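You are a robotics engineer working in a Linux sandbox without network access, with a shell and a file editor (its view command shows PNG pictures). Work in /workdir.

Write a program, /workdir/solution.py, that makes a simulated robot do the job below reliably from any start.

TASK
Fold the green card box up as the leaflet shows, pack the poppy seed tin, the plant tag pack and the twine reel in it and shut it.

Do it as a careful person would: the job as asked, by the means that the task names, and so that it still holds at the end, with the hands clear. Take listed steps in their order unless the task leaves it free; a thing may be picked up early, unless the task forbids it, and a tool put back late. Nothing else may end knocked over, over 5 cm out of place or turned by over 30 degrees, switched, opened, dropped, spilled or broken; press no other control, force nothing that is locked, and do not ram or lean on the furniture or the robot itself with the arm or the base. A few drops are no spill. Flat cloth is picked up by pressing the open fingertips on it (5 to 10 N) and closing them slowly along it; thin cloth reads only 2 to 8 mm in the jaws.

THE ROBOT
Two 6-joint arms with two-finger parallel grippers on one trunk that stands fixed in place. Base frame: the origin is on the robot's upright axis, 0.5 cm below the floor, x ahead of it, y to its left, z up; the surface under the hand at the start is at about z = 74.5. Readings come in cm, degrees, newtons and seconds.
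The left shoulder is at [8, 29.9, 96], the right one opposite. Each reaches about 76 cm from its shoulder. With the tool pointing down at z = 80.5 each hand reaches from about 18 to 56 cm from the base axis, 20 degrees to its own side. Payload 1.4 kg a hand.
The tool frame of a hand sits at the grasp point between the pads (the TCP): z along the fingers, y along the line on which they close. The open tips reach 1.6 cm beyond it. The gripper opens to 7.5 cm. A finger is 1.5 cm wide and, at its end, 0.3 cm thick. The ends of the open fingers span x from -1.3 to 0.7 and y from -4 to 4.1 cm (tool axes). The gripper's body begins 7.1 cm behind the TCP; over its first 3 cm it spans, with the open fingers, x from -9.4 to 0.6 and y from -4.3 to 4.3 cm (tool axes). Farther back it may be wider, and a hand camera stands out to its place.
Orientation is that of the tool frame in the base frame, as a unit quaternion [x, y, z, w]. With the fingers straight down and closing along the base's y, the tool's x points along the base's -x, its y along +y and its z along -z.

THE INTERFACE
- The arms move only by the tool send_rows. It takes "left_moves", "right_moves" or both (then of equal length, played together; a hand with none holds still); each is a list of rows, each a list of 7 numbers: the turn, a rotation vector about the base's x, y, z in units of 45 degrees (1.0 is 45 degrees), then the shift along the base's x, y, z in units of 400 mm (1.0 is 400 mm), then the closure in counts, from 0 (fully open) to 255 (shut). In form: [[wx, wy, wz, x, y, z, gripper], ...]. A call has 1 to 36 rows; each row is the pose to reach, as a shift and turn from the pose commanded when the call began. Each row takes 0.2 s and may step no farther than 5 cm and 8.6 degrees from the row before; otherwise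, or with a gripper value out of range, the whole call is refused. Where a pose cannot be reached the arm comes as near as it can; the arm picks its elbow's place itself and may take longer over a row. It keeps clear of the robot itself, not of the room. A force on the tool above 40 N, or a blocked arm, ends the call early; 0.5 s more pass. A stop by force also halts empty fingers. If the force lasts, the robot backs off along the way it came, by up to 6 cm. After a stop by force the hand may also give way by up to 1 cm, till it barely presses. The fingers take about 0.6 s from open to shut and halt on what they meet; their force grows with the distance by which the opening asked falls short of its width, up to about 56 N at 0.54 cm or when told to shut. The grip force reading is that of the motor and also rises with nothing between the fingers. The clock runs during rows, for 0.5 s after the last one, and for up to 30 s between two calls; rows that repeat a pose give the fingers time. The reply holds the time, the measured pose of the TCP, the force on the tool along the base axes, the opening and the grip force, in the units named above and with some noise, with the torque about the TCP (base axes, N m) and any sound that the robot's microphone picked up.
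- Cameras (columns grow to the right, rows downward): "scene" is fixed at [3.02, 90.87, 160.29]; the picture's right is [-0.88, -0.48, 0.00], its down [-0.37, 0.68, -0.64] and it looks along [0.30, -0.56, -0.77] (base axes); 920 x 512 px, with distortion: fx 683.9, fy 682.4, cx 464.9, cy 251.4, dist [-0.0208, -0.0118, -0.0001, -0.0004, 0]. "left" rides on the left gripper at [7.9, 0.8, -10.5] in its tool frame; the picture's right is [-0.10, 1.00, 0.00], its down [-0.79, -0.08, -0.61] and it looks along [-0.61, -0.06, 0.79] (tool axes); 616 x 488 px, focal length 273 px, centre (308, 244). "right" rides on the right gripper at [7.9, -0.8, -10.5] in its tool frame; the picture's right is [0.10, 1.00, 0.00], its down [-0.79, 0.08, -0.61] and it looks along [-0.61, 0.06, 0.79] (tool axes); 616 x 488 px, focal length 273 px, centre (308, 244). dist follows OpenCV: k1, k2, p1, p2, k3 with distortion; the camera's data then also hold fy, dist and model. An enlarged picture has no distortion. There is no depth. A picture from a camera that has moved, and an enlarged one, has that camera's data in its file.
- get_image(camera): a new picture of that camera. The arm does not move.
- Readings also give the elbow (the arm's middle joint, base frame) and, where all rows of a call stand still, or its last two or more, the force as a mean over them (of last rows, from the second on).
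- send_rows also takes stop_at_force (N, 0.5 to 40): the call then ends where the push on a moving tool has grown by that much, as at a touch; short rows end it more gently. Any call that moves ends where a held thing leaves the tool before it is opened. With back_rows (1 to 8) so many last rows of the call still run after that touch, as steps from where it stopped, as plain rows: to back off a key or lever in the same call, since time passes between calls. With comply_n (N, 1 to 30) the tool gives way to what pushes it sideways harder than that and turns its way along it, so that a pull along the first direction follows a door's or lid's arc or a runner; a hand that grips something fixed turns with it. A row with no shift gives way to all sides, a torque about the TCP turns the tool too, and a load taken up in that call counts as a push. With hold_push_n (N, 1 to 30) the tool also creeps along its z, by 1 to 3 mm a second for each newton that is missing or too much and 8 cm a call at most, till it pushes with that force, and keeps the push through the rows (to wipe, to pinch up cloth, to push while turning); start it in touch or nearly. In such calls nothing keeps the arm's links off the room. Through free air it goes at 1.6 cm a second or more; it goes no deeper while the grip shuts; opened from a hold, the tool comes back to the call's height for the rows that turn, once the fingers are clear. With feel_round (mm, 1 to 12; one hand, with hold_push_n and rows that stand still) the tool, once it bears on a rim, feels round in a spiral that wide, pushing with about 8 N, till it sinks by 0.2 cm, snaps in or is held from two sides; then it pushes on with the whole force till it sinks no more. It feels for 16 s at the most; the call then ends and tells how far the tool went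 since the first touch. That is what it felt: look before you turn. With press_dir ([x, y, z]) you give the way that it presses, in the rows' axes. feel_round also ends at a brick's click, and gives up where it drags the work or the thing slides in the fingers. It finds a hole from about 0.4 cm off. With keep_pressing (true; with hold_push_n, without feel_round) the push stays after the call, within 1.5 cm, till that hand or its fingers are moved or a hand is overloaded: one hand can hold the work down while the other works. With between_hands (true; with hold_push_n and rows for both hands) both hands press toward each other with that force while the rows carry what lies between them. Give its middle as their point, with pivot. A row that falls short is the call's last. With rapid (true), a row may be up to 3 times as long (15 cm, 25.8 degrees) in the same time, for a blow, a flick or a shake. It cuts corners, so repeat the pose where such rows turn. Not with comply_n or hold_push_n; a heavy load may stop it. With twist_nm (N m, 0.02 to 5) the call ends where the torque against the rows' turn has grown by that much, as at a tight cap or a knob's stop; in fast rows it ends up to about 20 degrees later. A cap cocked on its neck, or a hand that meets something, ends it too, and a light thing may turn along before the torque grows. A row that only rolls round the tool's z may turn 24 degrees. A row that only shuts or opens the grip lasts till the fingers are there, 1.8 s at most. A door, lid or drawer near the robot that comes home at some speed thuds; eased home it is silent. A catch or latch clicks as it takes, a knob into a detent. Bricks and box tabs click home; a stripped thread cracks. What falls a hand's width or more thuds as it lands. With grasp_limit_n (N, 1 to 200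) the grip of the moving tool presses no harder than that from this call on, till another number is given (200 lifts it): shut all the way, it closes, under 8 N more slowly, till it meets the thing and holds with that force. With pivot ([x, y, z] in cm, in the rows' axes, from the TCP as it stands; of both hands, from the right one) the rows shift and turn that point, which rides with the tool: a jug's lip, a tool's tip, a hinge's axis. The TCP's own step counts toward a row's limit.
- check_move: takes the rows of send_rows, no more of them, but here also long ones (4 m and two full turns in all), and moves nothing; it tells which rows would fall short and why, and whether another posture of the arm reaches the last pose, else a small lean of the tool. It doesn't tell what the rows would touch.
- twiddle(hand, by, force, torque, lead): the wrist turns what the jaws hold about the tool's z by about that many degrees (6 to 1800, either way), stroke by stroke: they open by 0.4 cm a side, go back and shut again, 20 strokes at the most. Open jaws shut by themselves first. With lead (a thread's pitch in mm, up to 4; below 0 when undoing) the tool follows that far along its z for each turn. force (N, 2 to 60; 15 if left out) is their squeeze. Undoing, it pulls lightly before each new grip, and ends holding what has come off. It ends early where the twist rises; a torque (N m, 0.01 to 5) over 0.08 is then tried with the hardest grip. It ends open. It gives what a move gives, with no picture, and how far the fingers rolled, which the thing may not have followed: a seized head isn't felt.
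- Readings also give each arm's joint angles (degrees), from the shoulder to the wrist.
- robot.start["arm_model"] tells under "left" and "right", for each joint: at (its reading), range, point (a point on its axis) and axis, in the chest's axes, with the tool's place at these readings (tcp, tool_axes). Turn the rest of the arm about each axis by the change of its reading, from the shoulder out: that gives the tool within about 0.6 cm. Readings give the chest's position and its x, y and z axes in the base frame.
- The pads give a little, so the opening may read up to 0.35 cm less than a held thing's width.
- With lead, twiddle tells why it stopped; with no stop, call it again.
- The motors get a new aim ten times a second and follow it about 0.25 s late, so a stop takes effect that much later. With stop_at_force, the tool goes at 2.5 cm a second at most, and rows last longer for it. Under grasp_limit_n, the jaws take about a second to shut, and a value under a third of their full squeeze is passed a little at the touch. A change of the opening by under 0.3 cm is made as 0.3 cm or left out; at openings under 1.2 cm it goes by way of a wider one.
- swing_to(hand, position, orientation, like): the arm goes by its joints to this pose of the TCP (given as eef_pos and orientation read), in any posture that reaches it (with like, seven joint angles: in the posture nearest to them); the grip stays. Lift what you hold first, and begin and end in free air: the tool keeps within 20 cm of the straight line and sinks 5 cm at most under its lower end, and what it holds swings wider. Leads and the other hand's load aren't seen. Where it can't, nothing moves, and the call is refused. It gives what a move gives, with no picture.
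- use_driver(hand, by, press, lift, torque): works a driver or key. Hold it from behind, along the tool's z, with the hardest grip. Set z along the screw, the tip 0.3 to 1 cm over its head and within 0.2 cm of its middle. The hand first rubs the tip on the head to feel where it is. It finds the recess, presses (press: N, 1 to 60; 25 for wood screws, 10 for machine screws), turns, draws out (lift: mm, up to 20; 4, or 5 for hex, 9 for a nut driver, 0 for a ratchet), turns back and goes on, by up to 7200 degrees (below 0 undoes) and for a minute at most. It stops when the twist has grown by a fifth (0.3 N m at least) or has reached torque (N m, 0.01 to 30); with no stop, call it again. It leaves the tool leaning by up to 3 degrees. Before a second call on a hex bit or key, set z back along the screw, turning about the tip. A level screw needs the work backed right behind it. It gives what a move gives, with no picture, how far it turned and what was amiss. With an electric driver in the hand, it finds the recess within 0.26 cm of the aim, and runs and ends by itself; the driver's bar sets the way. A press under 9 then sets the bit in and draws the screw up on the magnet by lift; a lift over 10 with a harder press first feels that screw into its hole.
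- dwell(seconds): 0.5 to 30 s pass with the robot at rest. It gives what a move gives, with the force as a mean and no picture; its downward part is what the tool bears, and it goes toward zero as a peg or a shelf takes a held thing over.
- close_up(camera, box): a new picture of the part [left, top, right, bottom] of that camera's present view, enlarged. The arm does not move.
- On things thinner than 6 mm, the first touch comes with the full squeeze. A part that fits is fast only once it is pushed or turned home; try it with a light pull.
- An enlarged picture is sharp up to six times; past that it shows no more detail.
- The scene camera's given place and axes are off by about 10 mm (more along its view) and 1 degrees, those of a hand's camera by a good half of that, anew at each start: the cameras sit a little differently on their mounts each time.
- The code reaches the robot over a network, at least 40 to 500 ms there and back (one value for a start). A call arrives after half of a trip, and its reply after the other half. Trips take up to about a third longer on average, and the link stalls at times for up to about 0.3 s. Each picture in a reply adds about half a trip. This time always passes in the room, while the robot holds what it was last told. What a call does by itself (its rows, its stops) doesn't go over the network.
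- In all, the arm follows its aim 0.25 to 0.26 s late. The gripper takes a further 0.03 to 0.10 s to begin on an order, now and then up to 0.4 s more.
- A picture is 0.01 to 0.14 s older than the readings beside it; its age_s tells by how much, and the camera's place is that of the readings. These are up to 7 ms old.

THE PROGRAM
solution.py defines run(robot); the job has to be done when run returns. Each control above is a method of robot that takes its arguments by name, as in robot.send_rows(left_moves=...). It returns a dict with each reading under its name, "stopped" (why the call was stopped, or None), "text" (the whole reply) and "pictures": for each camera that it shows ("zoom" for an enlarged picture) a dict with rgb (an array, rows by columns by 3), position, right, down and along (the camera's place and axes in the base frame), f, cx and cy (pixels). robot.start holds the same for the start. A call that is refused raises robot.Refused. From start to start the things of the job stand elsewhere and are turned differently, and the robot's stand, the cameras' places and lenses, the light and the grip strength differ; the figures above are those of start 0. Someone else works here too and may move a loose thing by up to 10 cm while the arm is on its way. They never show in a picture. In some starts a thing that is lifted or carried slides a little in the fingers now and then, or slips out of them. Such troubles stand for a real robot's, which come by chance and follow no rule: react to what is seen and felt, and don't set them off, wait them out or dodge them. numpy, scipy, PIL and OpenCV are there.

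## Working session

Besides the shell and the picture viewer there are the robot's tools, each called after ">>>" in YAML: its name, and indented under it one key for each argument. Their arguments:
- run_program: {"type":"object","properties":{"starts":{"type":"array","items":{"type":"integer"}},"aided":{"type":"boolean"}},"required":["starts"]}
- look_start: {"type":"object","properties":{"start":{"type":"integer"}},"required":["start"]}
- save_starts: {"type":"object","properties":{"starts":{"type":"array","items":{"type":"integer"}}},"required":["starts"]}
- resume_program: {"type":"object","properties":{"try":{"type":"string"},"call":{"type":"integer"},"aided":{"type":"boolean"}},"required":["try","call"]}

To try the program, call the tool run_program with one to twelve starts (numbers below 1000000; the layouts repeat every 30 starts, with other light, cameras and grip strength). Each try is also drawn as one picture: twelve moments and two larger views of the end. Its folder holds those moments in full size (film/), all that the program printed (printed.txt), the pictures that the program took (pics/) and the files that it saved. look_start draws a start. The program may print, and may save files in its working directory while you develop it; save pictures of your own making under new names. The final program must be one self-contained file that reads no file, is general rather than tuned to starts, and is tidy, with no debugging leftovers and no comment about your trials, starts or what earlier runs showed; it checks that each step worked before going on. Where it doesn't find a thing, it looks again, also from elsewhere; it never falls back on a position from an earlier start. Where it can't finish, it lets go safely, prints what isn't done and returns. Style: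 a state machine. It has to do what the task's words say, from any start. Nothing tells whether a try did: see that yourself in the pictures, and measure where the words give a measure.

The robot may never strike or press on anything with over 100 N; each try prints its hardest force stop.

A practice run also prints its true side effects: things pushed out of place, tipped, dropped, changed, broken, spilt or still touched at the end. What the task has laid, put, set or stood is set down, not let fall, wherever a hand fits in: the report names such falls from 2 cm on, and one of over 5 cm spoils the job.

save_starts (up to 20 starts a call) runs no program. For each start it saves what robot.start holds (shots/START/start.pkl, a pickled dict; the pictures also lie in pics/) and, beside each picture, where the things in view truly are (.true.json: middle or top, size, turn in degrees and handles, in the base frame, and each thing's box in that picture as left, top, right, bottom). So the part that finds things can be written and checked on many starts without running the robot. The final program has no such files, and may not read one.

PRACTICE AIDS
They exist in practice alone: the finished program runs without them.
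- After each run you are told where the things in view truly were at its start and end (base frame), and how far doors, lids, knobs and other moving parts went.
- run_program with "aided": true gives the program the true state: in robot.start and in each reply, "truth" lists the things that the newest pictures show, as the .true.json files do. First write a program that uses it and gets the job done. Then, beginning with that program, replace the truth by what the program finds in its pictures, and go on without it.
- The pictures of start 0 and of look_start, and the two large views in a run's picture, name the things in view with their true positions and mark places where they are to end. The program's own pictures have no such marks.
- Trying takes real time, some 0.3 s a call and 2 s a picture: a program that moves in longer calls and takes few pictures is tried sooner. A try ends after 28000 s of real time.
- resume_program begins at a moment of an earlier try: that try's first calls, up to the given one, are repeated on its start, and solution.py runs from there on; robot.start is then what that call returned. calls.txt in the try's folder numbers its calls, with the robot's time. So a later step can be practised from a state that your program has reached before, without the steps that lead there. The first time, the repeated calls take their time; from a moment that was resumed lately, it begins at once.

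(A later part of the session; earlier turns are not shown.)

View /workdir/runs/077_start4/film.png

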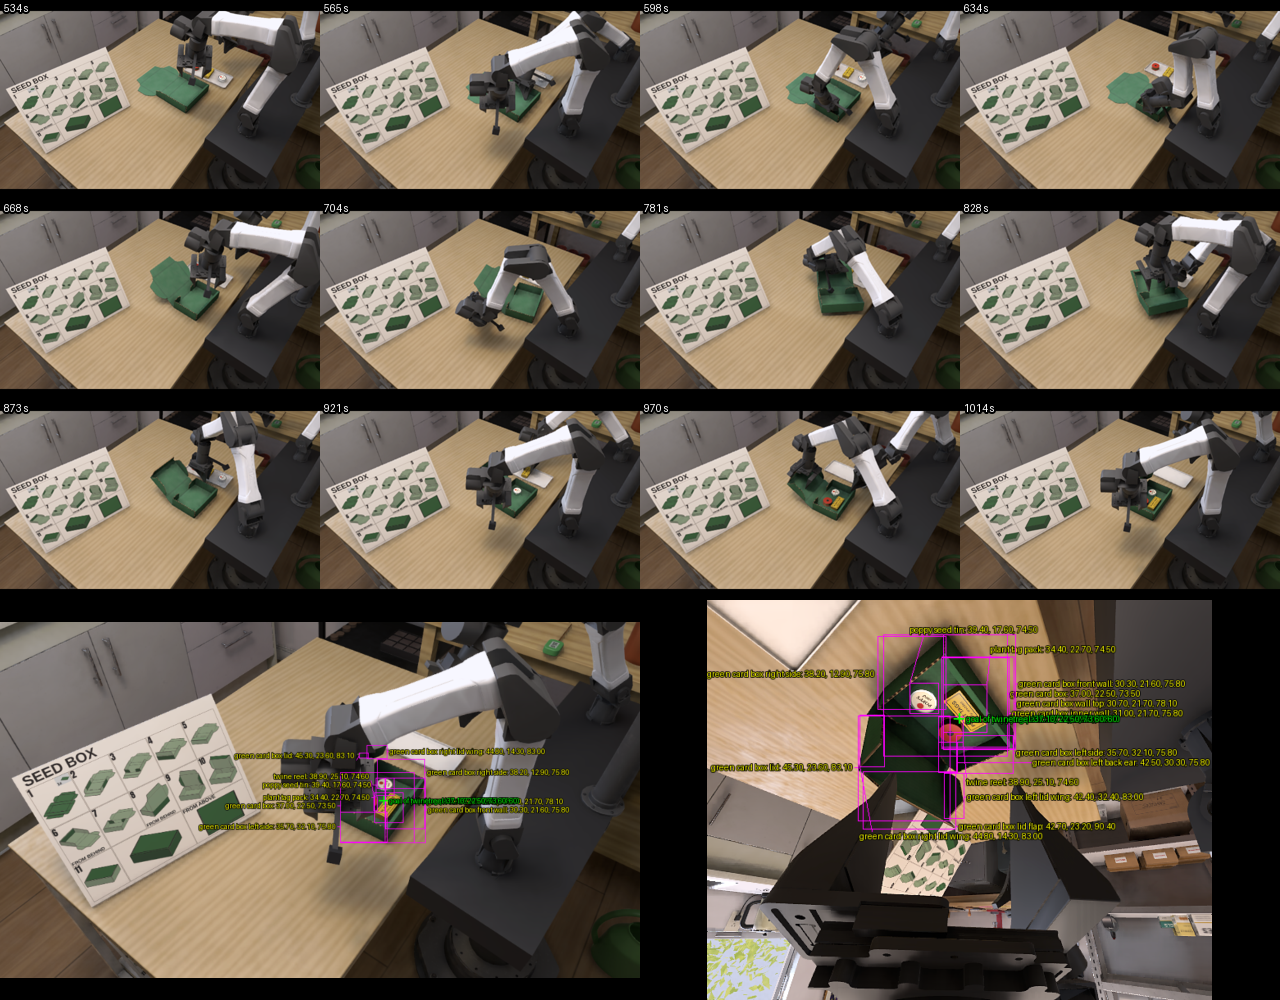

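```bash
cd /workdir; for r in 063_start21 064_start8 064_start9 064_start26 065_start15; do echo "--- $r"; grep -A16 "== lid 1" runs/$r/notes.txt | grep -v "CHECK\|TEXT" | cut -c1-150; done;  sed -n '/def shut/,/^CALIB/p' runs/065_start15/solution.py
```

```text
--- 063_start21
--- 064_start8
--- 064_start9
--- 064_start26
--- 065_start15
    def shut(s, arm, v=4.0):
        holder = s.other(arm)
        T = s.T(holder, 125, 55, 125)
        p = s.box.at(-6.2, holder.side * 9.0, 4.85) - T @ [0.45, 0, -0.6]
        holder.move(*s.travel(holder, dict(p=p + 1.5 * Z, R=T, gap=0), s.top()), dict(p=p, n=3), dict(force=-14 * Z, n=3))
        spot = (20.7, v * arm.side)

        def way(back, lid, tuck=None, lean=0.0, gap=7.5):
            box = s.box.but({"back": back, "lid": lid, "tuck": tuck or s.box.angles["tuck"]})
            far = box.on("lid", *spot, -HALF - 0.28 * 0) if lid else box.on("lid", 23.71, spot[1]) + s.box.R @ [HALF, 0, -3.4]
            if tuck:
                span = s.box.R.T @ (far - box.on("tuck", 26.5, spot[1], -HALF))
                lean, gap = math.degrees(math.atan2(span[2], span[0])), np.linalg.norm(span)
            T = s.T(arm, 90, lean, 180)
            normal = box.frame("lid")[0][:, 2]
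            return dict(p=far - T[:, 1] * np.sign(T[:, 1] @ s.box.R[:, 0]) * gap / 2, R=T, gap=gap, box=box, axes=tool(0) if lid > 61 else box.frame("lid")[0],
                        force=s.box.R @ [-0.7, 0, -2.3] if lid > 61 else normal * 2.3 if lid else -s.box.R[:, 0] * back / 70)
        ways = [way(b, 0, lean=np.interp(b, [30, 70], [10, 0])) for b in np.linspace(s.box.angles["back"], 90, 12)] + [way(90, th) for th in np.arange(4, 49, 4.0)]
        arm.move(*s.travel(arm, dict(ways[0], p=ways[0]["p"] + s.box.R[:, 0] * 1.5, force=np.zeros(3)), s.top()))
        s.follow(arm, ways[:12], 2, 4)
        s.note("up", arm)
        s.follow(arm, ways[12:], 2, 5)
        s.note("half", arm)
        arm.move(dict(way(90, 47, 120), n=8), rest=1)
        s.follow(arm, [way(90, 48, 120)], 3, 1)
        s.note("corner", arm)
        s.let_go(holder)
        holder.move(dict(p=s.box.at(-7, -19, 7.5), R=s.T(holder, 90, 52, 90)), dict(gap=7.5))
        s.note("free", holder, 1)
        for th in (57, 66, 75):
            s.follow(arm, [way(90, th + d, 120) for d in (-6, -3, 0)], 3, 3, None, (0, 0, 1))
            s.note("down", arm)
        arm.move(*[way(90, 76 + 5 * t, lean=43 * (1 - t), gap=3.1 + 2.9 * t) for t in np.linspace(0, 1, 9)])
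        s.note('open', arm); s.update()
        for last, f in ((85, 2.3), (86.5, 2.3), (88, 2.3), (89, 2.3), (90, 2.3), (90, 5), (90, 10)):
            arm.move(*[way(90, th, gap=6) for th in np.linspace(80, last, 8)], dict(force=-f * Z, n=2), rest=8)
            print('IN', last, f, [s.bot.angles().get(k) for k in ('back', 'lid', 'tuck', 'top', 'wing+', 'wing-')])
            arm.move(*[way(90, th, gap=6) for th in np.linspace(last, 78, 8)], rest=3)
            print('OUT', [s.bot.angles().get(k) for k in ('back', 'lid', 'tuck')])

def calibrate(s):
    """Joint offsets and camera mounts of both arms, and the pose of the flat blank."""
    views = {}
    for arm in (s.bot.left, s.bot.right):
        views[arm] = []
        for (u, v, z), posture in (((4, 8, 9), (180, 40, 90)), ((-3, 2, 8), (130, 15, 150)), ((4, -2, 9), (215, 12, 215)), ((0, 12, 8), (180, 0, 90))):
            way, = s.within_reach(arm, lambda e: [dict(p=s.box.at(u, v * arm.side, z), R=s.T(arm, *posture, e), gap=7.5)])
            arm.move(*s.travel(arm, way, 8), rest=1)
            pic = s.bot.picture(arm.name)
            Rc, pc = arm.camera()
            fit = fit_flat(pic, s.box.R.T @ Rc, s.box.R.T @ (pc - s.box.p))
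            if fit:
                views[arm].append((arm.q(), fit[0], fit[1], pic))
        s.stand_by(arm)
    tips = {arm: find_tips([v[3] for v in views[arm]])[:, :2] for arm in views}

    def misfit(x):
        Rb, pb, out = rot(Z, x[24]), x[25:28], []
        for arm, y in zip(views, (x[:12], x[12:24])):
            out += [y[:6] / 1.2, y[6:9] / 0.5, y[9:] / 0.6]
            for q, R, p, _ in views[arm]:
                Rc, pc = arm.camera(q, y[:6], y[6:])
                out += [np.degrees(logr(Rb @ R @ Rc.T)) / 0.3, (pb + Rb @ (p + R[:, 2] * 14) - pc - Rc[:, 2] * 14) / 0.15]
            d = (TIP_MARKS - CAM_P[arm.name] - y[9:]) @ (rotv(np.radians(y[6:9])) @ CAM_R[arm.name])
            out.append((d[:, :2] / d[:, 2:] * 272.7 + [308, 244] - tips[arm]).ravel() / 0.5)
        return np.concatenate(out)
    fit = least_squares(misfit, np.r_[np.zeros(24), azimuth(s.box.R[:, 0]), s.box.p])
    for arm, y in zip(views, (fit.x[:12], fit.x[12:24])):
        arm.off, arm.mount = y[:6], y[6:]
    print('cal chi2', round(2 * fit.cost), len(fit.fun), 'box err', (fit.x[25:28] - s.box.p).round(2), round(fit.x[24] - azimuth(s.box.R[:, 0]), 2), fit.x[:24].round(1))
    return Box(rot(Z, fit.x[24]), fit.x[25:28])



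NAMES = {'left side': 'side+', 'right side': 'side-', 'left front ear': 'fear+', 'right front ear': 'fear-', 'left back ear': 'bear+', 'right back ear': 'bear-', 'front wall': 'front', 'wall top': 'top', 'inner wall': 'inner', 'back wall': 'back', 'lid': 'lid', 'left lid wing': 'wing+', 'right lid wing': 'wing-', 'lid flap': 'tuck', 'tuck': 'tuck'}
LOG = []; SEEN = {}
import builtins
def print(*a):
    if not DRY:
        with open('notes.txt', 'a') as f: builtins.print(*a, file=f)
    if a and a[0] in ('FAIL', 'END', 'IN', 'OUT'): builtins.print(*a)
class DevBot(Bot):
    n = 0; truth = []; tag = ''
    def call(s, name, **args):
        r = Bot.call(s, name, **args); s.n += 1
        if r.get('truth'): s.truth = r['truth']
        LOG.append((s.n, name, s.tag, {k: v for k, v in r.items() if k != 'pictures'}, {c: {a: b for a, b in p.items() if a != 'rgb'} for c, p in (r.get('pictures') or {}).items()},
                    {a.name: dict(q=a.q(), aim=a.aim, off=a.off, mount=a.mount, gap=a.gap) for a in (s.left, s.right)}))
        extra = [l for l in r.get('text', '').split('\n') if l and not l.startswith(('time_s', 'left', 'right', 'chest'))]
        if extra and name in ('send_rows', 'dwell'): print('TEXT', s.n, str(extra).replace('; the commanded pose is now the measured one', '').replace('the held thing left the tool', 'left'))
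        return r
    def angles(s):
        return {NAMES.get(t['name'][15:], t['name']): t['now'] for t in s.truth if 'now' in t}
class Dev(Moves):
    shift = None; want = {}
    def true_box(s):
        if not any(t['name'] == 'green card box' for t in s.bot.truth): return None
        return truth_box(s.bot.truth)
    def note(s, tag, arm, pic=0):
        p = s.box.R.T @ (arm.tip()[0] - s.box.p); e = s.box.R.T @ (arm.tip()[0] - arm.target()[0]); r = s.bot.last
        b = [t for t in s.bot.truth if t['name'] == 'green card box']
        now = {k: round(v) for k, v in s.bot.angles().items()}
        if b: now['box'] = (*b[0]['centre'][:2], b[0]['yaw'], b[0]['tilt'])
        ch = ['%s %s' % kv for kv in now.items() if SEEN.get(kv[0], 0) != kv[1]]; SEEN.update(now)
        print(s.bot.n, tag, arm.name[0], p.round(1), 'e', e.round(1), 'F', np.round(r[arm.name + '_ft_force']).astype(int), 'g', r[arm.name + '_opening'], *ch)
        if pic: s.bot.picture(arm.name)
    def expect(s, angles):
        s.box.angles.update(angles); s.want = angles
    def look(s, arm, panel):
        s.note('look', arm); s.update(); want, s.want = s.want, {}
        if any(abs(s.box.angles[k] - v) > min(22, .6 * v + 1) for k, v in want.items()): raise Stopped(str(want))
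    def update(s):
        t = s.true_box()
        if t and not DRY:
            if s.shift is None: s.shift = np.eye(3), np.zeros(3)
            s.box = Box(s.shift[0] @ t[0], np.r_[(t[1] + s.shift[1])[:2], s.box.p[2]], s.box.angles)
            s.box.angles.update({k: v for k, v in s.bot.angles().items() if k in PANELS})
    def save(s, name):
        st = dict(name=name, n=s.bot.n, box=(s.box.R, s.box.p, s.box.angles), shift=s.shift, extra={k: v for k, v in vars(s).items() if k not in ('bot', 'box', 'shift')},
                  arms={a.name: {k: v for k, v in vars(a).items() if k != 'bot'} for a in (s.bot.left, s.bot.right)}, truth=s.bot.truth, last={k: v for k, v in s.bot.last.items() if k != 'pictures'})
        SAVES[name] = pickle.dumps(st); s.bot.tag = name; print('==', name, s.bot.n, 't', s.bot.last.get('time_s'))
    def load(s, st):
        s.box = Box(*st['box']); s.shift = st['shift']; s.bot.n = st['n']; s.bot.truth = st['truth']; vars(s).update(st['extra'])
        for a in (s.bot.left, s.bot.right): vars(a).update(st['arms'][a.name])
SAVES = {}; DRY = False
def run(robot):
    np.set_printoptions(suppress=True, linewidth=200)
    s = Job(); first = 0
    if RESUME:
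        st = pickle.loads(bytes.fromhex(RESUME)); robot.start = {**st['last'], **robot.start}
        s.bot = DevBot(robot); s.load(st); first = STEPS.index(st['name'])
    else:
        s.bot = DevBot(robot); s.bot.truth = robot.start['truth']; s.box = Box(*s.true_box())
    try:
        for name in STEPS[first:]:
            s.save(name)
            if name == UNTIL: break
            getattr(s, name)()
    except (Unreachable, Stopped) as e:
        if DRY: raise
        print('FAIL', s.bot.tag, repr(e))
    finally:
        if not DRY: pickle.dump(LOG, open('log.pkl', 'wb')); pickle.dump(SAVES, open('saves.pkl', 'wb'))

STEPS = ['place', 'cal', 'right_side', 'left_side', 'left_fear', 'right_fear', 'front_up', 'front_roll', 'front_lock', 'end', 'left_bear', 'right_bear', 'back_up', 'wing_r', 'wing_l', 'tuck', 'done', 'goods', 'close', 'fin']
class Job(Dev):
    def drag(s, arm, goal, u=0.0, lean=10):
        s.hold(arm, u, 0, (180, lean, 90), 4)
        p = arm.target()[0]; d = np.r_[goal - s.box.p[:2], 0]
        s.box = Box(s.box.R, s.box.p + d, s.box.angles)
        arm.move(dict(p=p + d, force=-4 * Z + 3 * d / np.linalg.norm(d)), step=1.0, rest=1); s.note('drag', arm)
        s.let_go(arm); s.look(arm, None)
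    def place(s):
        if not DRY: GOAL[1] = min(s.box.p[1], max(t['centre'][1] for t in s.bot.truth if t['name'] in ('plant tag pack', 'poppy seed tin', 'twine reel')) + 23)
        s.stand_by(s.bot.left); s.stand_by(s.bot.right)
        for i in range(2):
            if np.linalg.norm(s.box.p[:2] - GOAL) > 1: s.drag(s.bot.left, GOAL)
    def cal(s):
        if DRY: s.stand_by(s.bot.left); return
        t = s.true_box(); s.box = calibrate(s); s.shift = s.box.R @ t[0].T, s.box.p - t[1]
    def swap(s, holder, *args):
        worker = s.other(holder)
        s.stand_by(holder); s.let_go(worker); s.stand_by(worker); s.hold(holder, *args)
    def other(s, arm): return s.bot.left if arm is s.bot.right else s.bot.right
    def left_side(s):
        s.swap(s.bot.right, 1.5, 2.5, (170, 32, 96), 24, (0, 5)); s.fold_side(s.bot.left)
    def right_side(s):
        s.hold(s.bot.left, 1.5, 3, (160, 26, 97), 24, (0, -5)); s.fold_side(s.bot.right)
    def left_fear(s):
        s.fold_ear(s.bot.left, True)
    def right_fear(s):
        s.swap(s.bot.left, 2.0, 4.0, (168, 24, 82), 27, (-7, 0)); s.fold_ear(s.bot.right, True)
    def front_up(s):
        s.stand_by(s.bot.right); s.let_go(s.bot.left); s.tilt_front(s.bot.left)
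    def front_roll(s):
        s.hold(s.bot.left, 4.5, 8.3, (173, 7, 263), 22, (-3, 0), 7.5); s.roll_front(s.bot.right)
    def front_lock(s):
        s.lock_front(s.bot.right); s.let_go(s.bot.left); s.stand_by(s.bot.right)
    def end(s):
        s.update(); s.park(s.bot.right); s.slide(s.bot.left, (38, s.box.p[1]), 0)
    def left_bear(s):
        s.stand_by(s.bot.left); s.hold(s.bot.right, -2.5, 4, (180, 28, 90), 10); s.fold_back_ear(s.bot.left)
    def right_bear(s):
        s.swap(s.bot.left, -2.5, 4, (180, 28, 90), 10); s.fold_back_ear(s.bot.right)
    def back_up(s):
        s.park(s.bot.right); s.let_go(s.bot.left); s.tilt_back(s.bot.left)
    def wing_r(s):
        s.slide(s.bot.left, (36, 20.7), -42); s.fold_flap(s.bot.left, 'wing-', (19.8, -11.2), 1, 163)
    def wing_l(s):
        s.slide(s.bot.left, (34, 20.8), 27); s.fold_flap(s.bot.left, 'wing+', (19.8, 11.2), -1, 160, 0, -27)
    def tuck(s):
        s.slide(s.bot.left, (35, 21.5), 92); s.fold_flap(s.bot.left, 'tuck', (25.5, 5.5), -1, 130, 23)
    def done(s):
        s.slide(s.bot.left, (37.5, 16.5), 0); s.park(s.bot.left)
    def goods(s):
        for name, slot in (('twine reel', (2.2, 4.8)), ('poppy seed tin', (2.2, -4.0)), ('plant tag pack', (-2.3, 0.6))):
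            t = [t for t in s.bot.truth if t['name'] == name]
            t = t[0] if t else dict(centre=[{'t': 57, 'po': 41, 'pl': 49}[name[:1 + (name[0] == 'p')]], -2, 0], size=[3.5 if 'tag' in name else 5] * 2, yaw=-90, foot_top_z=[s.box.p[2] + .25, 0])
            foot = np.r_[t['centre'][:2], t['foot_top_z'][0]] + (0 if DRY else s.shift[1])
            s.pack(s.bot.right, foot, min(t['size'][:2]), t['yaw'] + 90 if 'tag' in name else None, slot)
        s.look(s.bot.right, None)
    def close(s):
        s.shut(s.bot.left)
GOAL = np.array([40.5, 18.0])


UNTIL='fin'
RESUME='800495e6190000000000007d94288c046e616d65948c05636c6f7365948c016e944be98c03626f78948c166e756d70792e5f636f72652e6d756c74696172726179948c0c5f7265636f6e7374727563749493948c056e756d7079948c076e6461727261799493944b0085944301629487945294284b014b034b03869468088c0564747970659493948c02663894898887945294284b038c013c944e4e4e4affffffff4affffffff4b007494628943486e589639dffdef3f861e6234c25697bf0000000000000000891e6234c256973f6e589639dffdef3f000000000000000000000000000000000000000000000000000000000000f03f947494626807680a4b008594680c87945294284b014b03859468148943182eb15ed692a54240afeb0f6db33d3140e2f23fad816f5240947494627d94288c0462617365944700000000000000008c05736964652b9447405679999999999a8c05736964652d944740563333333333338c05666561722b944740566666666666668c05666561722d944740566666666666668c05626561722b944740551333333333338c05626561722d94474054a000000000008c0566726f6e749447405659999999999a8c03746f70944740554000000000008c05696e6e6572944740578666666666668c046261636b9447403d6666666666668c036c69649447bfe66666666666668c0577696e672b944740570000000000008c0577696e672d944740557333333333338c047475636b944740532000000000007587948c057368696674946807680a4b008594680c87945294284b014b034b0386946814894348868fd1f2d5feef3f2b05da4c784391bf00000000000000002d05da4c7843913f868fd1f2d5feef3f000000000000000000000000000000000000000000000000000000000000f03f947494626807680a4b008594680c87945294284b014b038594681489431800002d054903b1bf60614f5a8c3be33f00c0c7986db4913f9474946286948c056578747261947d948c0477616e74947d94738c0461726d73947d94288c046c656674947d9428680168448c047369646594473ff00000000000008c036f6666946807680a4b008594680c87945294284b014b06859468148943306a4ce076db38f1bf2a39f62c53b0a2bf332700a5d953c6bffc138beb4f50f73fa35b53c46415d23f2e616bc2b968e0bf947494628c056d6f756e74946807680a4b008594680c87945294284b014b0685946814894330723bf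00c43a0e3bf08897469a1cbc1bfb8f5f662c3aed53f40d5377ea645e5bf0678722046f9cb3f852f7035be33f13f947494628c036761709468058c067363616c617294939468144308000000000000044094869452948c03636d64946807680a4b008594680c87945294284b014b0385946814894318efdeffe2bc273e40e21d84ec8aae4140e08f4e278da55840947494626807680a4b008594680c87945294284b014b034b038694681489434882a07b0c97fcefbf00d215f2c6f2953fc26d071354c6933f52ce171c6cb2953fe8c3dd927cfdef3fad077f50ec458abf3dcd4a53db0c94bf3be13904996c89bf01ecb350ccfdefbf9474946286948c0361696d946807680a4b008594680c87945294284b014b0685946814894330ea655432879525c0015989bb081911409315b4b4f6c7584069471d77b7d65240a4ac3b9bea6d564067b9090517b626c0947494628c03776179946807680a4b008594680c87945294284b014b06859468148943302bffffffffffefbf20feffffffffefbf00f6ffffffffef3f000000000000f03f000000000000f0bf95ffffffffffefbf947494628c05666f726365946807680a4b008594680c87945294284b014b038594681489431800000000000000000000000000000000000000000000000094749462758c057269676874947d94286801687e684647bff000000000000068476807680a4b008594680c87945294284b014b06859468148943305ec09236f0fef53f1127e3542f0bccbfb50adfefc36bd53f995bbeeeba3defbf2111aeaccce3fd3f6a378bfc647d044094749462684e6807680a4b008594680c87945294284b014b0685946814894330c9c25345cf9fe13f4fd696716eb1ddbffd2f009eafcecd3fa9e57383704cc2bf994d7c304d28a7bf7754740a663ac93f94749462685568576814430800000000000010409486945294685b6807680a4b008594680c87945294284b014b0385946814894318adef34c689bf41404ea2e63ddd5a30404b5c07cd4aac5440947494626807680a4b008594680c87945294284b014b034b038694681489434822f6f4ae2abb843fb16dee974dfdefbfc4b7b93a6a2498bf15e5b0cd7f23eebfb12a12380ddf91bf35f7983de87ad53ff852a49dd67fd5bf786658d44e42933f1a0e2b0c6822eebf94749462869468696807680a4b008594680c87945294284b014b0685946814894330b83c0eb182194c4014095adba94a5140819f147cbce63e403dd7acc79ae04f4029381da5e95f53401453496b96ce40c09474946268706807680a4b008594680c87945294284b014b0685946814894330abfcffffffffef3f58c953abb760d93f000000000000f0bf000000000000f03f000000000000f03f000000000000f03f9474946268776807680a4b008594680c87945294284b014b03859468148943180000000000000000000000000000000000000000000000009474946275758c057472757468945d94287d94288c046e616d65948c0e677265656e206361726420626f78948c0663656e747265945d9428474042b3333333333347403099999999999a4740526ccccccccccd658c0473697a65945d94284740334ccccccccccd47402a99999999999a473fd3333333333333658c037961779447c05680000000000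08c0474696c74944b008c0a666f6f745f746f705f7a945d942847405266666666666647405279999999999a65757d942868b18c0e706f70707920736565642074696e9468b35d942847403f66666666666647c024333333333333474052b9999999999a6568b55d942847401399999999999a47401399999999999a473ffccccccccccccd6568b747c05780000000000068b84b0068b95d9428474052800000000000474052f3333333333365757d942868b18c15677265656e206361726420626f7820696e73696465948c03746f70945d9428474042c0000000000047403099999999999a47405279999999999a6568b55d942847403099999999999a4740233333333333336568b747c056800000000000757d942868b18c0e706c616e7420746167207061636b9468b35d9428474041666666666666474030cccccccccccd474052accccccccccd6568b55d942847401ccccccccccccd47400a666666666666473ffb3333333333336568b747c05700000000000068b84b0068b95d942847405279999999999a474052e6666666666665757d942868b18c0a7477696e65207265656c9468b35d9428474043f33333333333474034e66666666666474052b333333333336568b55d9428474011333333333333474011333333333333473ffe6666666666666568b747c05000000000000068b84b0068b95d942847405279999999999a474052eccccccccccd65757d942868b18c17677265656e206361726420626f782077616c6c20746f709468b35d942847403f00000000000047403099999999999a474053a00000000000658c056d6f766573948c057475726e73948c0461786973945d942847bf847ae147ae147b473ff0000000000000470000000000000000658c057069766f74945d942847403e99999999999a47403099999999999a47405399999999999a658c036e6f77944740554000000000008c09736875745f6f70656e945d942847405680000000000047000000000000000065757d942868b18c19677265656e206361726420626f7820696e6e65722077616c6c9468b35d942847403f66666666666647403099999999999a4740530ccccccccccd658c0768616e646c6573945d945d942847403f66666666666647403099999999999a474052accccccccccd656168d28c057475726e739468d45d942847bf847ae147ae147b473ff00000000000004700000000000000006568d65d942847403f4ccccccccccd47403099999999999a474053a000000000006568d847405786666666666668d95d942847405680000000000047000000000000000065757d942868b18c19677265656e206361726420626f782066726f6e742077616c6c9468b35d942847403eb3333333333347403099999999999a4740530666666666666568d28c057475726e739468d45d942847bf847ae147ae147b473ff00000000000004700000000000000006568d65d942847403eb3333333333347403099999999999a4740526ccccccccccd6568d847405659999999999a68d95d942847405680000000000047000000000000000065757d942868b18c1e677265656e206361726420626f782072696768742066726f6e74206561729468b35d942847403f19999999999a47402399999999999a474053066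6666666666568de5d945d942847403f000000000000474028333333333333474052f33333333333656168d28c057475726e739468d45d9428470000000000000000473f947ae147ae147b47bff00000000000006568d65d942847403f19999999999a47401b99999999999a4740530ccccccccccd6568d847405666666666666668d95d942847405680000000000047000000000000000065757d942868b18c1d677265656e206361726420626f78206c6566742066726f6e74206561729468b35d942847403f0000000000004740374ccccccccccd4740530666666666666568de5d945d942847403f000000000000474035000000000000474052c66666666666656168d28c057475726e739468d45d9428470000000000000000470000000000000000473ff00000000000006568d65d942847403f00000000000047403a3333333333334740530ccccccccccd6568d847405666666666666668d95d942847405680000000000047000000000000000065757d942868b18c19677265656e206361726420626f7820726967687420736964659468b35d9428474042b3333333333347401b99999999999a4740530666666666666568d28c057475726e739468d45d942847bff000000000000047bf847ae147ae147b4700000000000000006568d65d9428474042b3333333333347401c0000000000004740526ccccccccccd6568d847405633333333333368d95d942847405680000000000047000000000000000065757d942868b18c18677265656e206361726420626f78206c65667420736964659468b35d9428474042a6666666666647403a4ccccccccccd4740530666666666666568d28c057475726e739468d45d9428473ff0000000000000473f847ae147ae147b4700000000000000006568d65d9428474042a6666666666647403a4ccccccccccd4740526ccccccccccd6568d847405679999999999a68d95d942847405680000000000047000000000000000065757d942868b18c1d677265656e206361726420626f78207269676874206261636b206561729468b35d94284740460ccccccccccd4740233333333333334740530666666666666568de5d945d9428474046266666666666474027333333333333474052eccccccccccd656168d28c057475726e739468d45d942847000000000000000047bf947ae147ae147b473ff00000000000006568d65d9428474045e6666666666647401c0000000000004740530ccccccccccd6568d8474054a0000000000068d95d942847405680000000000047000000000000000065757d942868b18c1c677265656e206361726420626f78206c656674206261636b206561729468b35d9428474045f33333333333474037b333333333334740530666666666666568de5d945d94284740460ccccccccccd474035b33333333333474052c66666666666656168d28c057475726e739468d45d942847000000000000000047000000000000000047bff00000000000006568d65d9428474045cccccccccccd47403a6666666666664740530ccccccccccd6568d847405513333333333368d95d942847405680000000000047000000000000000065757d942868b18c18677265656e206361726420626f78206261636b2077616c6c9468b35d9428474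0470ccccccccccd474030b33333333333474052b9999999999a6568d28c057475726e739468d45d9428473f847ae147ae147b47bff00000000000004700000000000000006568d65d9428474046000000000000474030b333333333334740526ccccccccccd6568d847403d66666666666668d95d942847405680000000000047000000000000000065757d942868b18c12677265656e206361726420626f78206c69649468b35d942847404ac00000000000474030cccccccccccd474053c000000000006568d28c057475726e739468d45d9428473f847ae147ae147b47bff00000000000004700000000000000006568d65d94284740480ccccccccccd474030b333333333334740530000000000006568d847bfe666666666666668d95d94284740568000000000004700000000000000006575658c046c617374947d94288c0773746f70706564944e8c04746578749458f402000074696d655f733a203632312e390a6c6566745f6565665f706f733a205b33302e33362c2033352e34392c2039382e31345d0a6c6566745f6f7269656e746174696f6e3a205b302e3031312c20312e302c202d302e3030332c20302e3030365d0a6c6566745f66745f666f7263653a205b332e312c20302e362c20302e395d0a6c6566745f6d6f6d656e743a205b302e30342c20302e30322c20302e30345d0a6c6566745f6f70656e696e673a20322e350a6c6566745f677269707065725f666f7263653a20302e310a6c6566745f6a6f696e7420616e676c65733a205b2d31302e392c20332e392c20302e302c203130302e322c2037352e332c2038392e352c202d31322e315d0a6c6566745f656c626f773a205b392e36392c2033302e37312c203132322e33315d0a72696768745f6565665f706f733a205b33352e36312c2031362e32342c2038312e31375d0a72696768745f6f7269656e746174696f6e3a205b302e3730342c202d302e3639312c202d302e3132362c202d302e3131315d0a72696768745f66745f666f7263653a205b312e302c20302e352c202d322e365d0a72696768745f6d6f6d656e743a205b302e30372c202d302e30352c20302e30355d0a72696768745f6f70656e696e673a20342e30330a72696768745f677269707065725f666f7263653a20302e300a72696768745f6a6f696e7420616e676c65733a205b35362e332c2036392e382c20302e302c2033332e332c2036312e342c2037382e332c202d33332e325d0a72696768745f656c626f773a205b32302e39312c202d372e372c203130352e315d0a7269676874206a6f696e747320616c6c6f772061207475726e2061626f75742074686520746f6f6c2773207a206f663a205b32302e302c202d38302e305d0a636865737420706f736974696f6e3a205b302e302c202d302e302c2039362e30315d0a636865737420617865733a205b5b312e302c20302e302c20302e305d2c205b302e302c20312e302c20302e305d2c205b302e302c20302e302c20312e305d5d948c0674696d655f73944740836f33333333338c0c6c6566745f6565665f706f73945d942847403e5c28f5c28f5c474041beb851eb851f47405888f5c28f5c29658c106c6566745f6f7269656e746174696f6e945d9428473f86872b020c49ba473ff0000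00000000047bf689374bc6a7efa473f789374bc6a7efa658c0d6c6566745f66745f666f726365945d9428474008cccccccccccd473fe3333333333333473feccccccccccccd658c0b6c6566745f6d6f6d656e74945d9428473fa47ae147ae147b473f947ae147ae147b473fa47ae147ae147b658c0c6c6566745f6f70656e696e67944740040000000000008c126c6566745f677269707065725f666f72636594473fb999999999999a8c116c6566745f6a6f696e7420616e676c6573945d942847c025cccccccccccd47400f3333333333334700000000000000004740590ccccccccccd474052d3333333333347405660000000000047c028333333333333658c0a6c6566745f656c626f77945d94284740236147ae147ae147403eb5c28f5c28f647405e93d70a3d70a4658c0d72696768745f6565665f706f73945d9428474041ce147ae147ae4740303d70a3d70a3d4740544ae147ae147b658c1172696768745f6f7269656e746174696f6e945d9428473fe6872b020c49ba47bfe61cac083126e947bfc020c49ba5e35447bfbc6a7ef9db22d1658c0e72696768745f66745f666f726365945d9428473ff0000000000000473fe000000000000047c004cccccccccccd658c0c72696768745f6d6f6d656e74945d9428473fb1eb851eb851ec47bfa999999999999a473fa999999999999a658c0d72696768745f6f70656e696e67944740101eb851eb851f8c1372696768745f677269707065725f666f726365944700000000000000008c1272696768745f6a6f696e7420616e676c6573945d942847404c266666666666474051733333333333470000000000000000474040a6666666666647404eb3333333333347405393333333333347c04099999999999a658c0b72696768745f656c626f77945d9428474034e8f5c28f5c2947c01ecccccccccccd47405a466666666666658c2f7269676874206a6f696e747320616c6c6f772061207475726e2061626f75742074686520746f6f6c2773207a206f66945d942847403400000000000047c054000000000000658c0e636865737420706f736974696f6e945d942847000000000000000047800000000000000047405800a3d70a3d71658c0a63686573742061786573945d94285d9428473ff0000000000000470000000000000000470000000000000000655d9428470000000000000000473ff0000000000000470000000000000000655d9428470000000000000000470000000000000000473ff000000000000065658c0574727574689468af75752e'grep: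 runs/063_start21/notes.txt: No such file or directory
```

```bash
cd /workdir; cat last.py mont.py lg.py; ls runs/077_start4/pics | tail -12
```

```text
import sys,glob
from mont import *
d=sys.argv[1] if '/' in sys.argv[1] else sorted(glob.glob('runs/'+sys.argv[1]+'*'))[-1]
f=sorted(glob.glob(d+'/pics/*.png'))
sel=eval('f['+sys.argv[2]+']') if ':' in sys.argv[2] else [f[int(i)] for i in sys.argv[2].split(',')]
montage(sel,int(sys.argv[3]) if len(sys.argv)>3 else 3,'m.png',float(sys.argv[4]) if len(sys.argv)>4 else 1,[x.split('/')[-1][:-4] for x in sel])
import sys, cv2, numpy as np
def montage(files, cols, out, scale=1.0, labels=None):
    ims=[cv2.imread(f) if isinstance(f,str) else f for f in files]
    h=max(i.shape[0] for i in ims); w=max(i.shape[1] for i in ims)
    rows=(len(ims)+cols-1)//cols
    M=np.zeros((rows*h,cols*w,3),np.uint8)
    for k,i in enumerate(ims):
        i=i.copy()
        if labels: cv2.putText(i,str(labels[k]),(5,25),0,0.8,(0,0,255),2)
        M[k//cols*h:k//cols*h+i.shape[0],k%cols*w:k%cols*w+i.shape[1]]=i
    if scale!=1: M=cv2.resize(M,None,fx=scale,fy=scale,interpolation=cv2.INTER_AREA)
    cv2.imwrite(out,M)
"""lg.py RUN from to arm [angles]"""
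import sys,pickle,glob
for n in 'base kin model see arm'.split(): exec(open('dev/%s.py'%n).read())
exec(open('dev/aid.py').read().split('class DevBot')[0]); print=builtins.print
np.set_printoptions(suppress=True,linewidth=200)
d=sorted(glob.glob('runs/'+sys.argv[1]+'*'))[0]; h=sys.argv[4]; T={}
sv=[pickle.loads(v) for v in pickle.load(open(d+'/saves.pkl','rb')).values()]; sh=sv[-1]['extra'].get('shift',(np.eye(3),0))
for n,name,tag,r,pics,A in pickle.load(open(d+'/log.pkl','rb')):
    T.update({t['name']:t for t in r.get('truth') or []})
    if int(sys.argv[2])<=n<=int(sys.argv[3]) and name!='get_image':
        b=truth_box(T.values()); R=sh[0]@b.R; a=A[h]; P=[]
        for q in (a['q'],a['aim']): p,M=fk(h,q+a['off']); P.append(R.T@(p+M@TIP-b.p-sh[1]))
        print(n,P[0].round(1),'e',(P[0]-P[1]).round(1),'dq',(a['q']-a['aim']).round(),'F',np.round(r[h+'_ft_force']),r[h+'_opening'],*['%s %.0f'%(k,b.angles[k]) for k in sys.argv[5:]])
757_left.json
757_left.png
785_right.json
785_right.png
796_right.json
796_right.png
801_right.json
801_right.png
806_right.json
806_right.png
807_left.json
807_left.png
```

```bash
cd /workdir; for r in 064_start8 064_start9 064_start26 064_start0; do echo "--- $r"; grep -A12 "== close" runs/$r/notes.txt | grep " corner\| down\| open" | cut -c1-130; done; python3 last.py 077 -5,-4,-3 3 0.8
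```

```text
--- 064_start8
--- 064_start9
--- 064_start26
--- 064_start0
```

View /workdir/m.png

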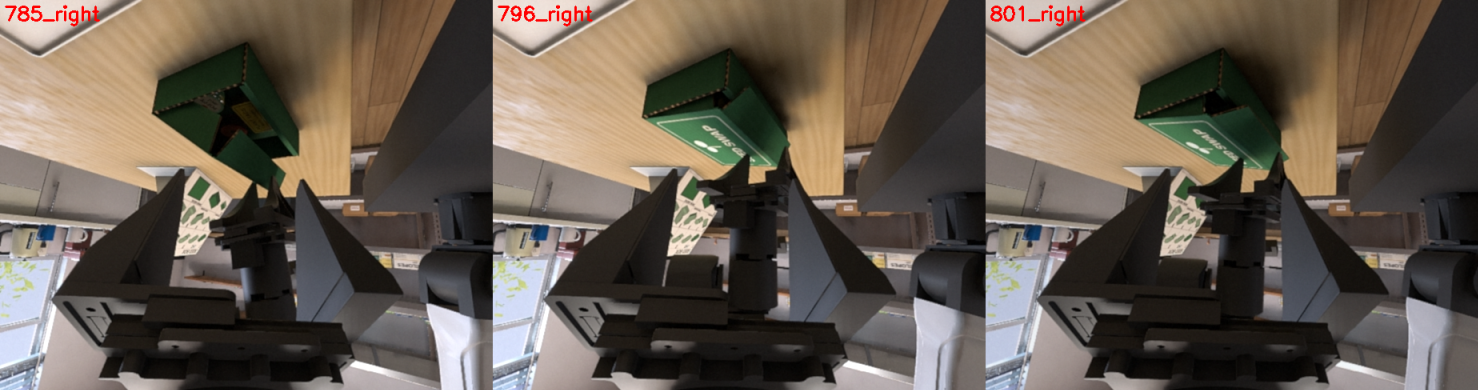

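```bash
cd /workdir; for f in $(grep -l " corner " runs/*/notes.txt runs/*/printed.txt | tail -7); do echo "--- $f"; grep -A6 " corner " $f | grep " corner\| down\| open" | cut -c1-130; done
```

```text
--- runs/056_start21/printed.txt
240 corner l [ 2.2  4.3 12.8] e [2.6 0.3 0.7] F [8 4 3] g 3.49 tuck 118 lid 9 box (35.3, 17.5, -85.0, 0)
246 down l [-0.8  3.6 11.1] e [ 1.  -0.4  0.6] F [3 0 4] g 3.13 tuck 132 lid 20 side+ 90 box (32.9, 16.9, -86.0, 0)
249 down l [-2.3  3.6  9.4] e [ 0.5 -0.4  0.8] F [2 0 5] g 3.13 tuck 136 lid 36 box (32.7, 16.9, -86.0, 0)
252 down l [-2.2  3.5  8.1] e [ 1.1 -0.5  1. ] F [1 1 9] g 3.13 lid 42 tuck 131 wing+ 83
255 down l [-2.1  3.7  7.5] e [ 1.4 -0.3  1.6] F [ 2  0 12] g 3.28 wing+ 78 tuck 86 side+ 89 back 91 box (32.0, 17.0, -84.0, 0)
--- runs/058_start21/printed.txt
237 corner l [-1.4  4.1 11.3] e [-0.3  0.1 -0.3] F [ 3 -1  2] g 3.2 tuck 128 lid 40 back 90 box (35.4, 17.3, -86.0, 0)
241 down l [-2.9  4.1 10. ] e [-0.9  0.1 -0.2] F [ 2 -1  3] g 3.2 lid 50 box (34.8, 17.4, -87.0, 0)
243 down l [-3.8  4.1  8.4] e [-1.   0.1 -0.4] F [ 3 -2  2] g 3.2 tuck 127 lid 61 wing- 87
245 down l [-4.2  4.3  6.4] e [-0.9  0.3 -0.9] F [0 0 3] g 2.97 tuck 134 lid 73 box (34.6, 17.5, -87.0, 0)
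247 down l [-4.9  4.6  4.7] e [-1.3  0.6 -1.2] F [0 1 5] g 3.02 tuck 132 lid 84 wing- 88 box (34.1, 17.8, -88.0, 0)
249 open l [-5.2  3.8  5.9] e [ 0.4 -0.2 -0.3] F [-2  0  1] g 5.99 tuck 94 lid 83 back 89 wing- 87 box (34.7, 17.1, -87.0, 0)
--- runs/059_start21/printed.txt
225 corner l [ 1.1  4.4 12.3] e [2.1 0.4 0.8] F [5 3 4] g 3.67 tuck 100 lid 12 top 90 back 90 box (34.9, 17.3, -85.0, 0)
229 down l [-0.4  3.8 11.8] e [ 1.6 -0.2  1.5] F [2 0 8] g 3.65 tuck 102 lid 20 back 89 box (33.8, 16.8, -87.0, 0)
231 down l [-0.9  3.8 10.9] e [ 1.8 -0.2  2.1] F [ 1 -1  8] g 3.65 lid 37 bear+ 89 back 82 box (33.8, 16.9, -87.0, 0)
233 down l [-0.9  3.7  9.9] e [ 2.4 -0.3  2.6] F [-2  4 18] g 3.64 tuck 105 lid 54 wing+ 82 bear+ 88 back 74 box (33.9, 16.8, -87.
235 down l [-0.4  3.7  9.9] e [ 3.2 -0.3  4.1] F [ 2  3 18] g 3.62 tuck 116 wing+ 79 side+ 89 back 75 box (33.9, 16.7, -86.0, 0)
237 open l [-1.   3.   7.6] e [ 4.6 -1.   1.4] F [2 1 9] g 5.92 lid 44 wing+ 77 tuck 80 back 73 bear- 88 box (32.8, 16.5, -86.0, 0
--- runs/060_start21/printed.txt
223 corner l [ 1.   4.4 12.4] e [2.1 0.4 0.8] F [6 2 4] g 3.65 tuck 103 lid 12 back 90 box (34.7, 17.3, -85.0, 0)
227 down l [-0.5  3.7 11.7] e [ 1.5 -0.3  1.5] F [2 2 8] g 3.64 lid 20 back 89 box (33.6, 16.7, -87.0, 0)
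229 down l [-1.   3.8 10.8] e [ 1.7 -0.2  2. ] F [ 1 -1  9] g 3.62 lid 38 bear+ 89 back 82 box (33.5, 16.7, -87.0, 0)
231 down l [-1.   3.6  9.5] e [ 2.2 -0.4  2.2] F [ 0  2 14] g 3.62 tuck 105 lid 59 back 69
233 down l [-0.6  3.7  9.6] e [ 3.  -0.3  3.7] F [ 2  4 18] g 3.6 tuck 116 wing+ 87 bear+ 92 back 71 wing- 85 box (33.5, 16.6, -86
235 open l [-0.5  3.2  7.8] e [ 5.1 -0.8  1.7] F [1 1 9] g 6.08 lid 57 wing+ 88 tuck 70 bear+ 88 back 65 wing- 86 side- 90 box (33
--- runs/061_start21/printed.txt
224 corner l [-0.6  4.2 10.6] e [2.1 0.2 1.6] F [8 4 6] g 3.37 tuck 73 lid 29 front 90 back 91 box (34.9, 17.3, -84.0, 0)
228 down l [-1.2  3.6  9.9] e [ 2.  -0.4  2.1] F [-1  1 10] g 3.35 tuck 73 lid 40 bear+ 89 back 87 fear- 90 box (34.5, 16.9, -84.0
230 down l [-1.4  3.6  8.5] e [ 2.1 -0.4  2.3] F [-1  2 13] g 3.37 tuck 72 lid 60 back 77 box (34.5, 16.8, -84.0, 0)
232 open l [-0.2  3.2  8.3] e [ 5.4 -0.8  2. ] F [ 1  0 10] g 5.98 lid 61 tuck 68 bear+ 88 back 62 bear- 87 box (34.0, 16.0, -83.0
--- runs/062_start21/printed.txt
222 corner l [-5.   4.1  7.7] e [-2.3  0.1 -1.3] F [ 1 -3  2] g 3.15 tuck 115 lid 74 bear+ 89 box (34.8, 18.2, -81.0, 0)
226 down l [-4.8  4.4  6.6] e [-1.7  0.4 -1.2] F [0 0 3] g 3.13 tuck 96 lid 77 bear+ 90 back 89 box (35.9, 18.2, -86.0, 0)
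228 down l [-4.3  4.6  5.5] e [-0.8  0.6 -0.7] F [-3  1  8] g 3.1 tuck 100 lid 84 bear+ 89 back 86 box (36.3, 18.2, -87.0, 0)
230 open l [-5.4  3.8  5.8] e [ 0.1 -0.2 -0.5] F [-2  1  2] g 6.05 tuck 92 lid 86 back 87 wing- 88 box (35.6, 17.6, -88.0, 0)
--- runs/063_start21/printed.txt
221 corner l [-3.7  4.2  9.9] e [-2.   0.2 -0.7] F [ 1 -1  2] g 3.08 tuck 117 lid 55 wing- 87 box (35.3, 18.0, -83.0, 0)
225 down l [-4.3  4.4  8.4] e [-1.7  0.4 -0.9] F [ 2 -2  2] g 3.08 tuck 115 lid 64 fear- 90 back 90 box (35.5, 18.2, -84.0, 0)
227 down l [-4.7  4.3  6.7] e [-1.6  0.3 -1.1] F [1 1 3] g 3.08 tuck 113 lid 74 box (35.5, 18.3, -85.0, 0)
229 down l [-4.6  4.5  5.3] e [-1.1  0.5 -0.9] F [-3  0  8] g 3.02 tuck 107 lid 84 bear+ 89 back 86 wing- 88 box (35.8, 18.3, -86.
231 open l [-5.1  3.7  5.9] e [ 0.5 -0.3 -0.4] F [-2  1  2] g 6.01 tuck 94 top 91 bear+ 90 back 88 box (35.5, 17.5, -87.0, 0)
```

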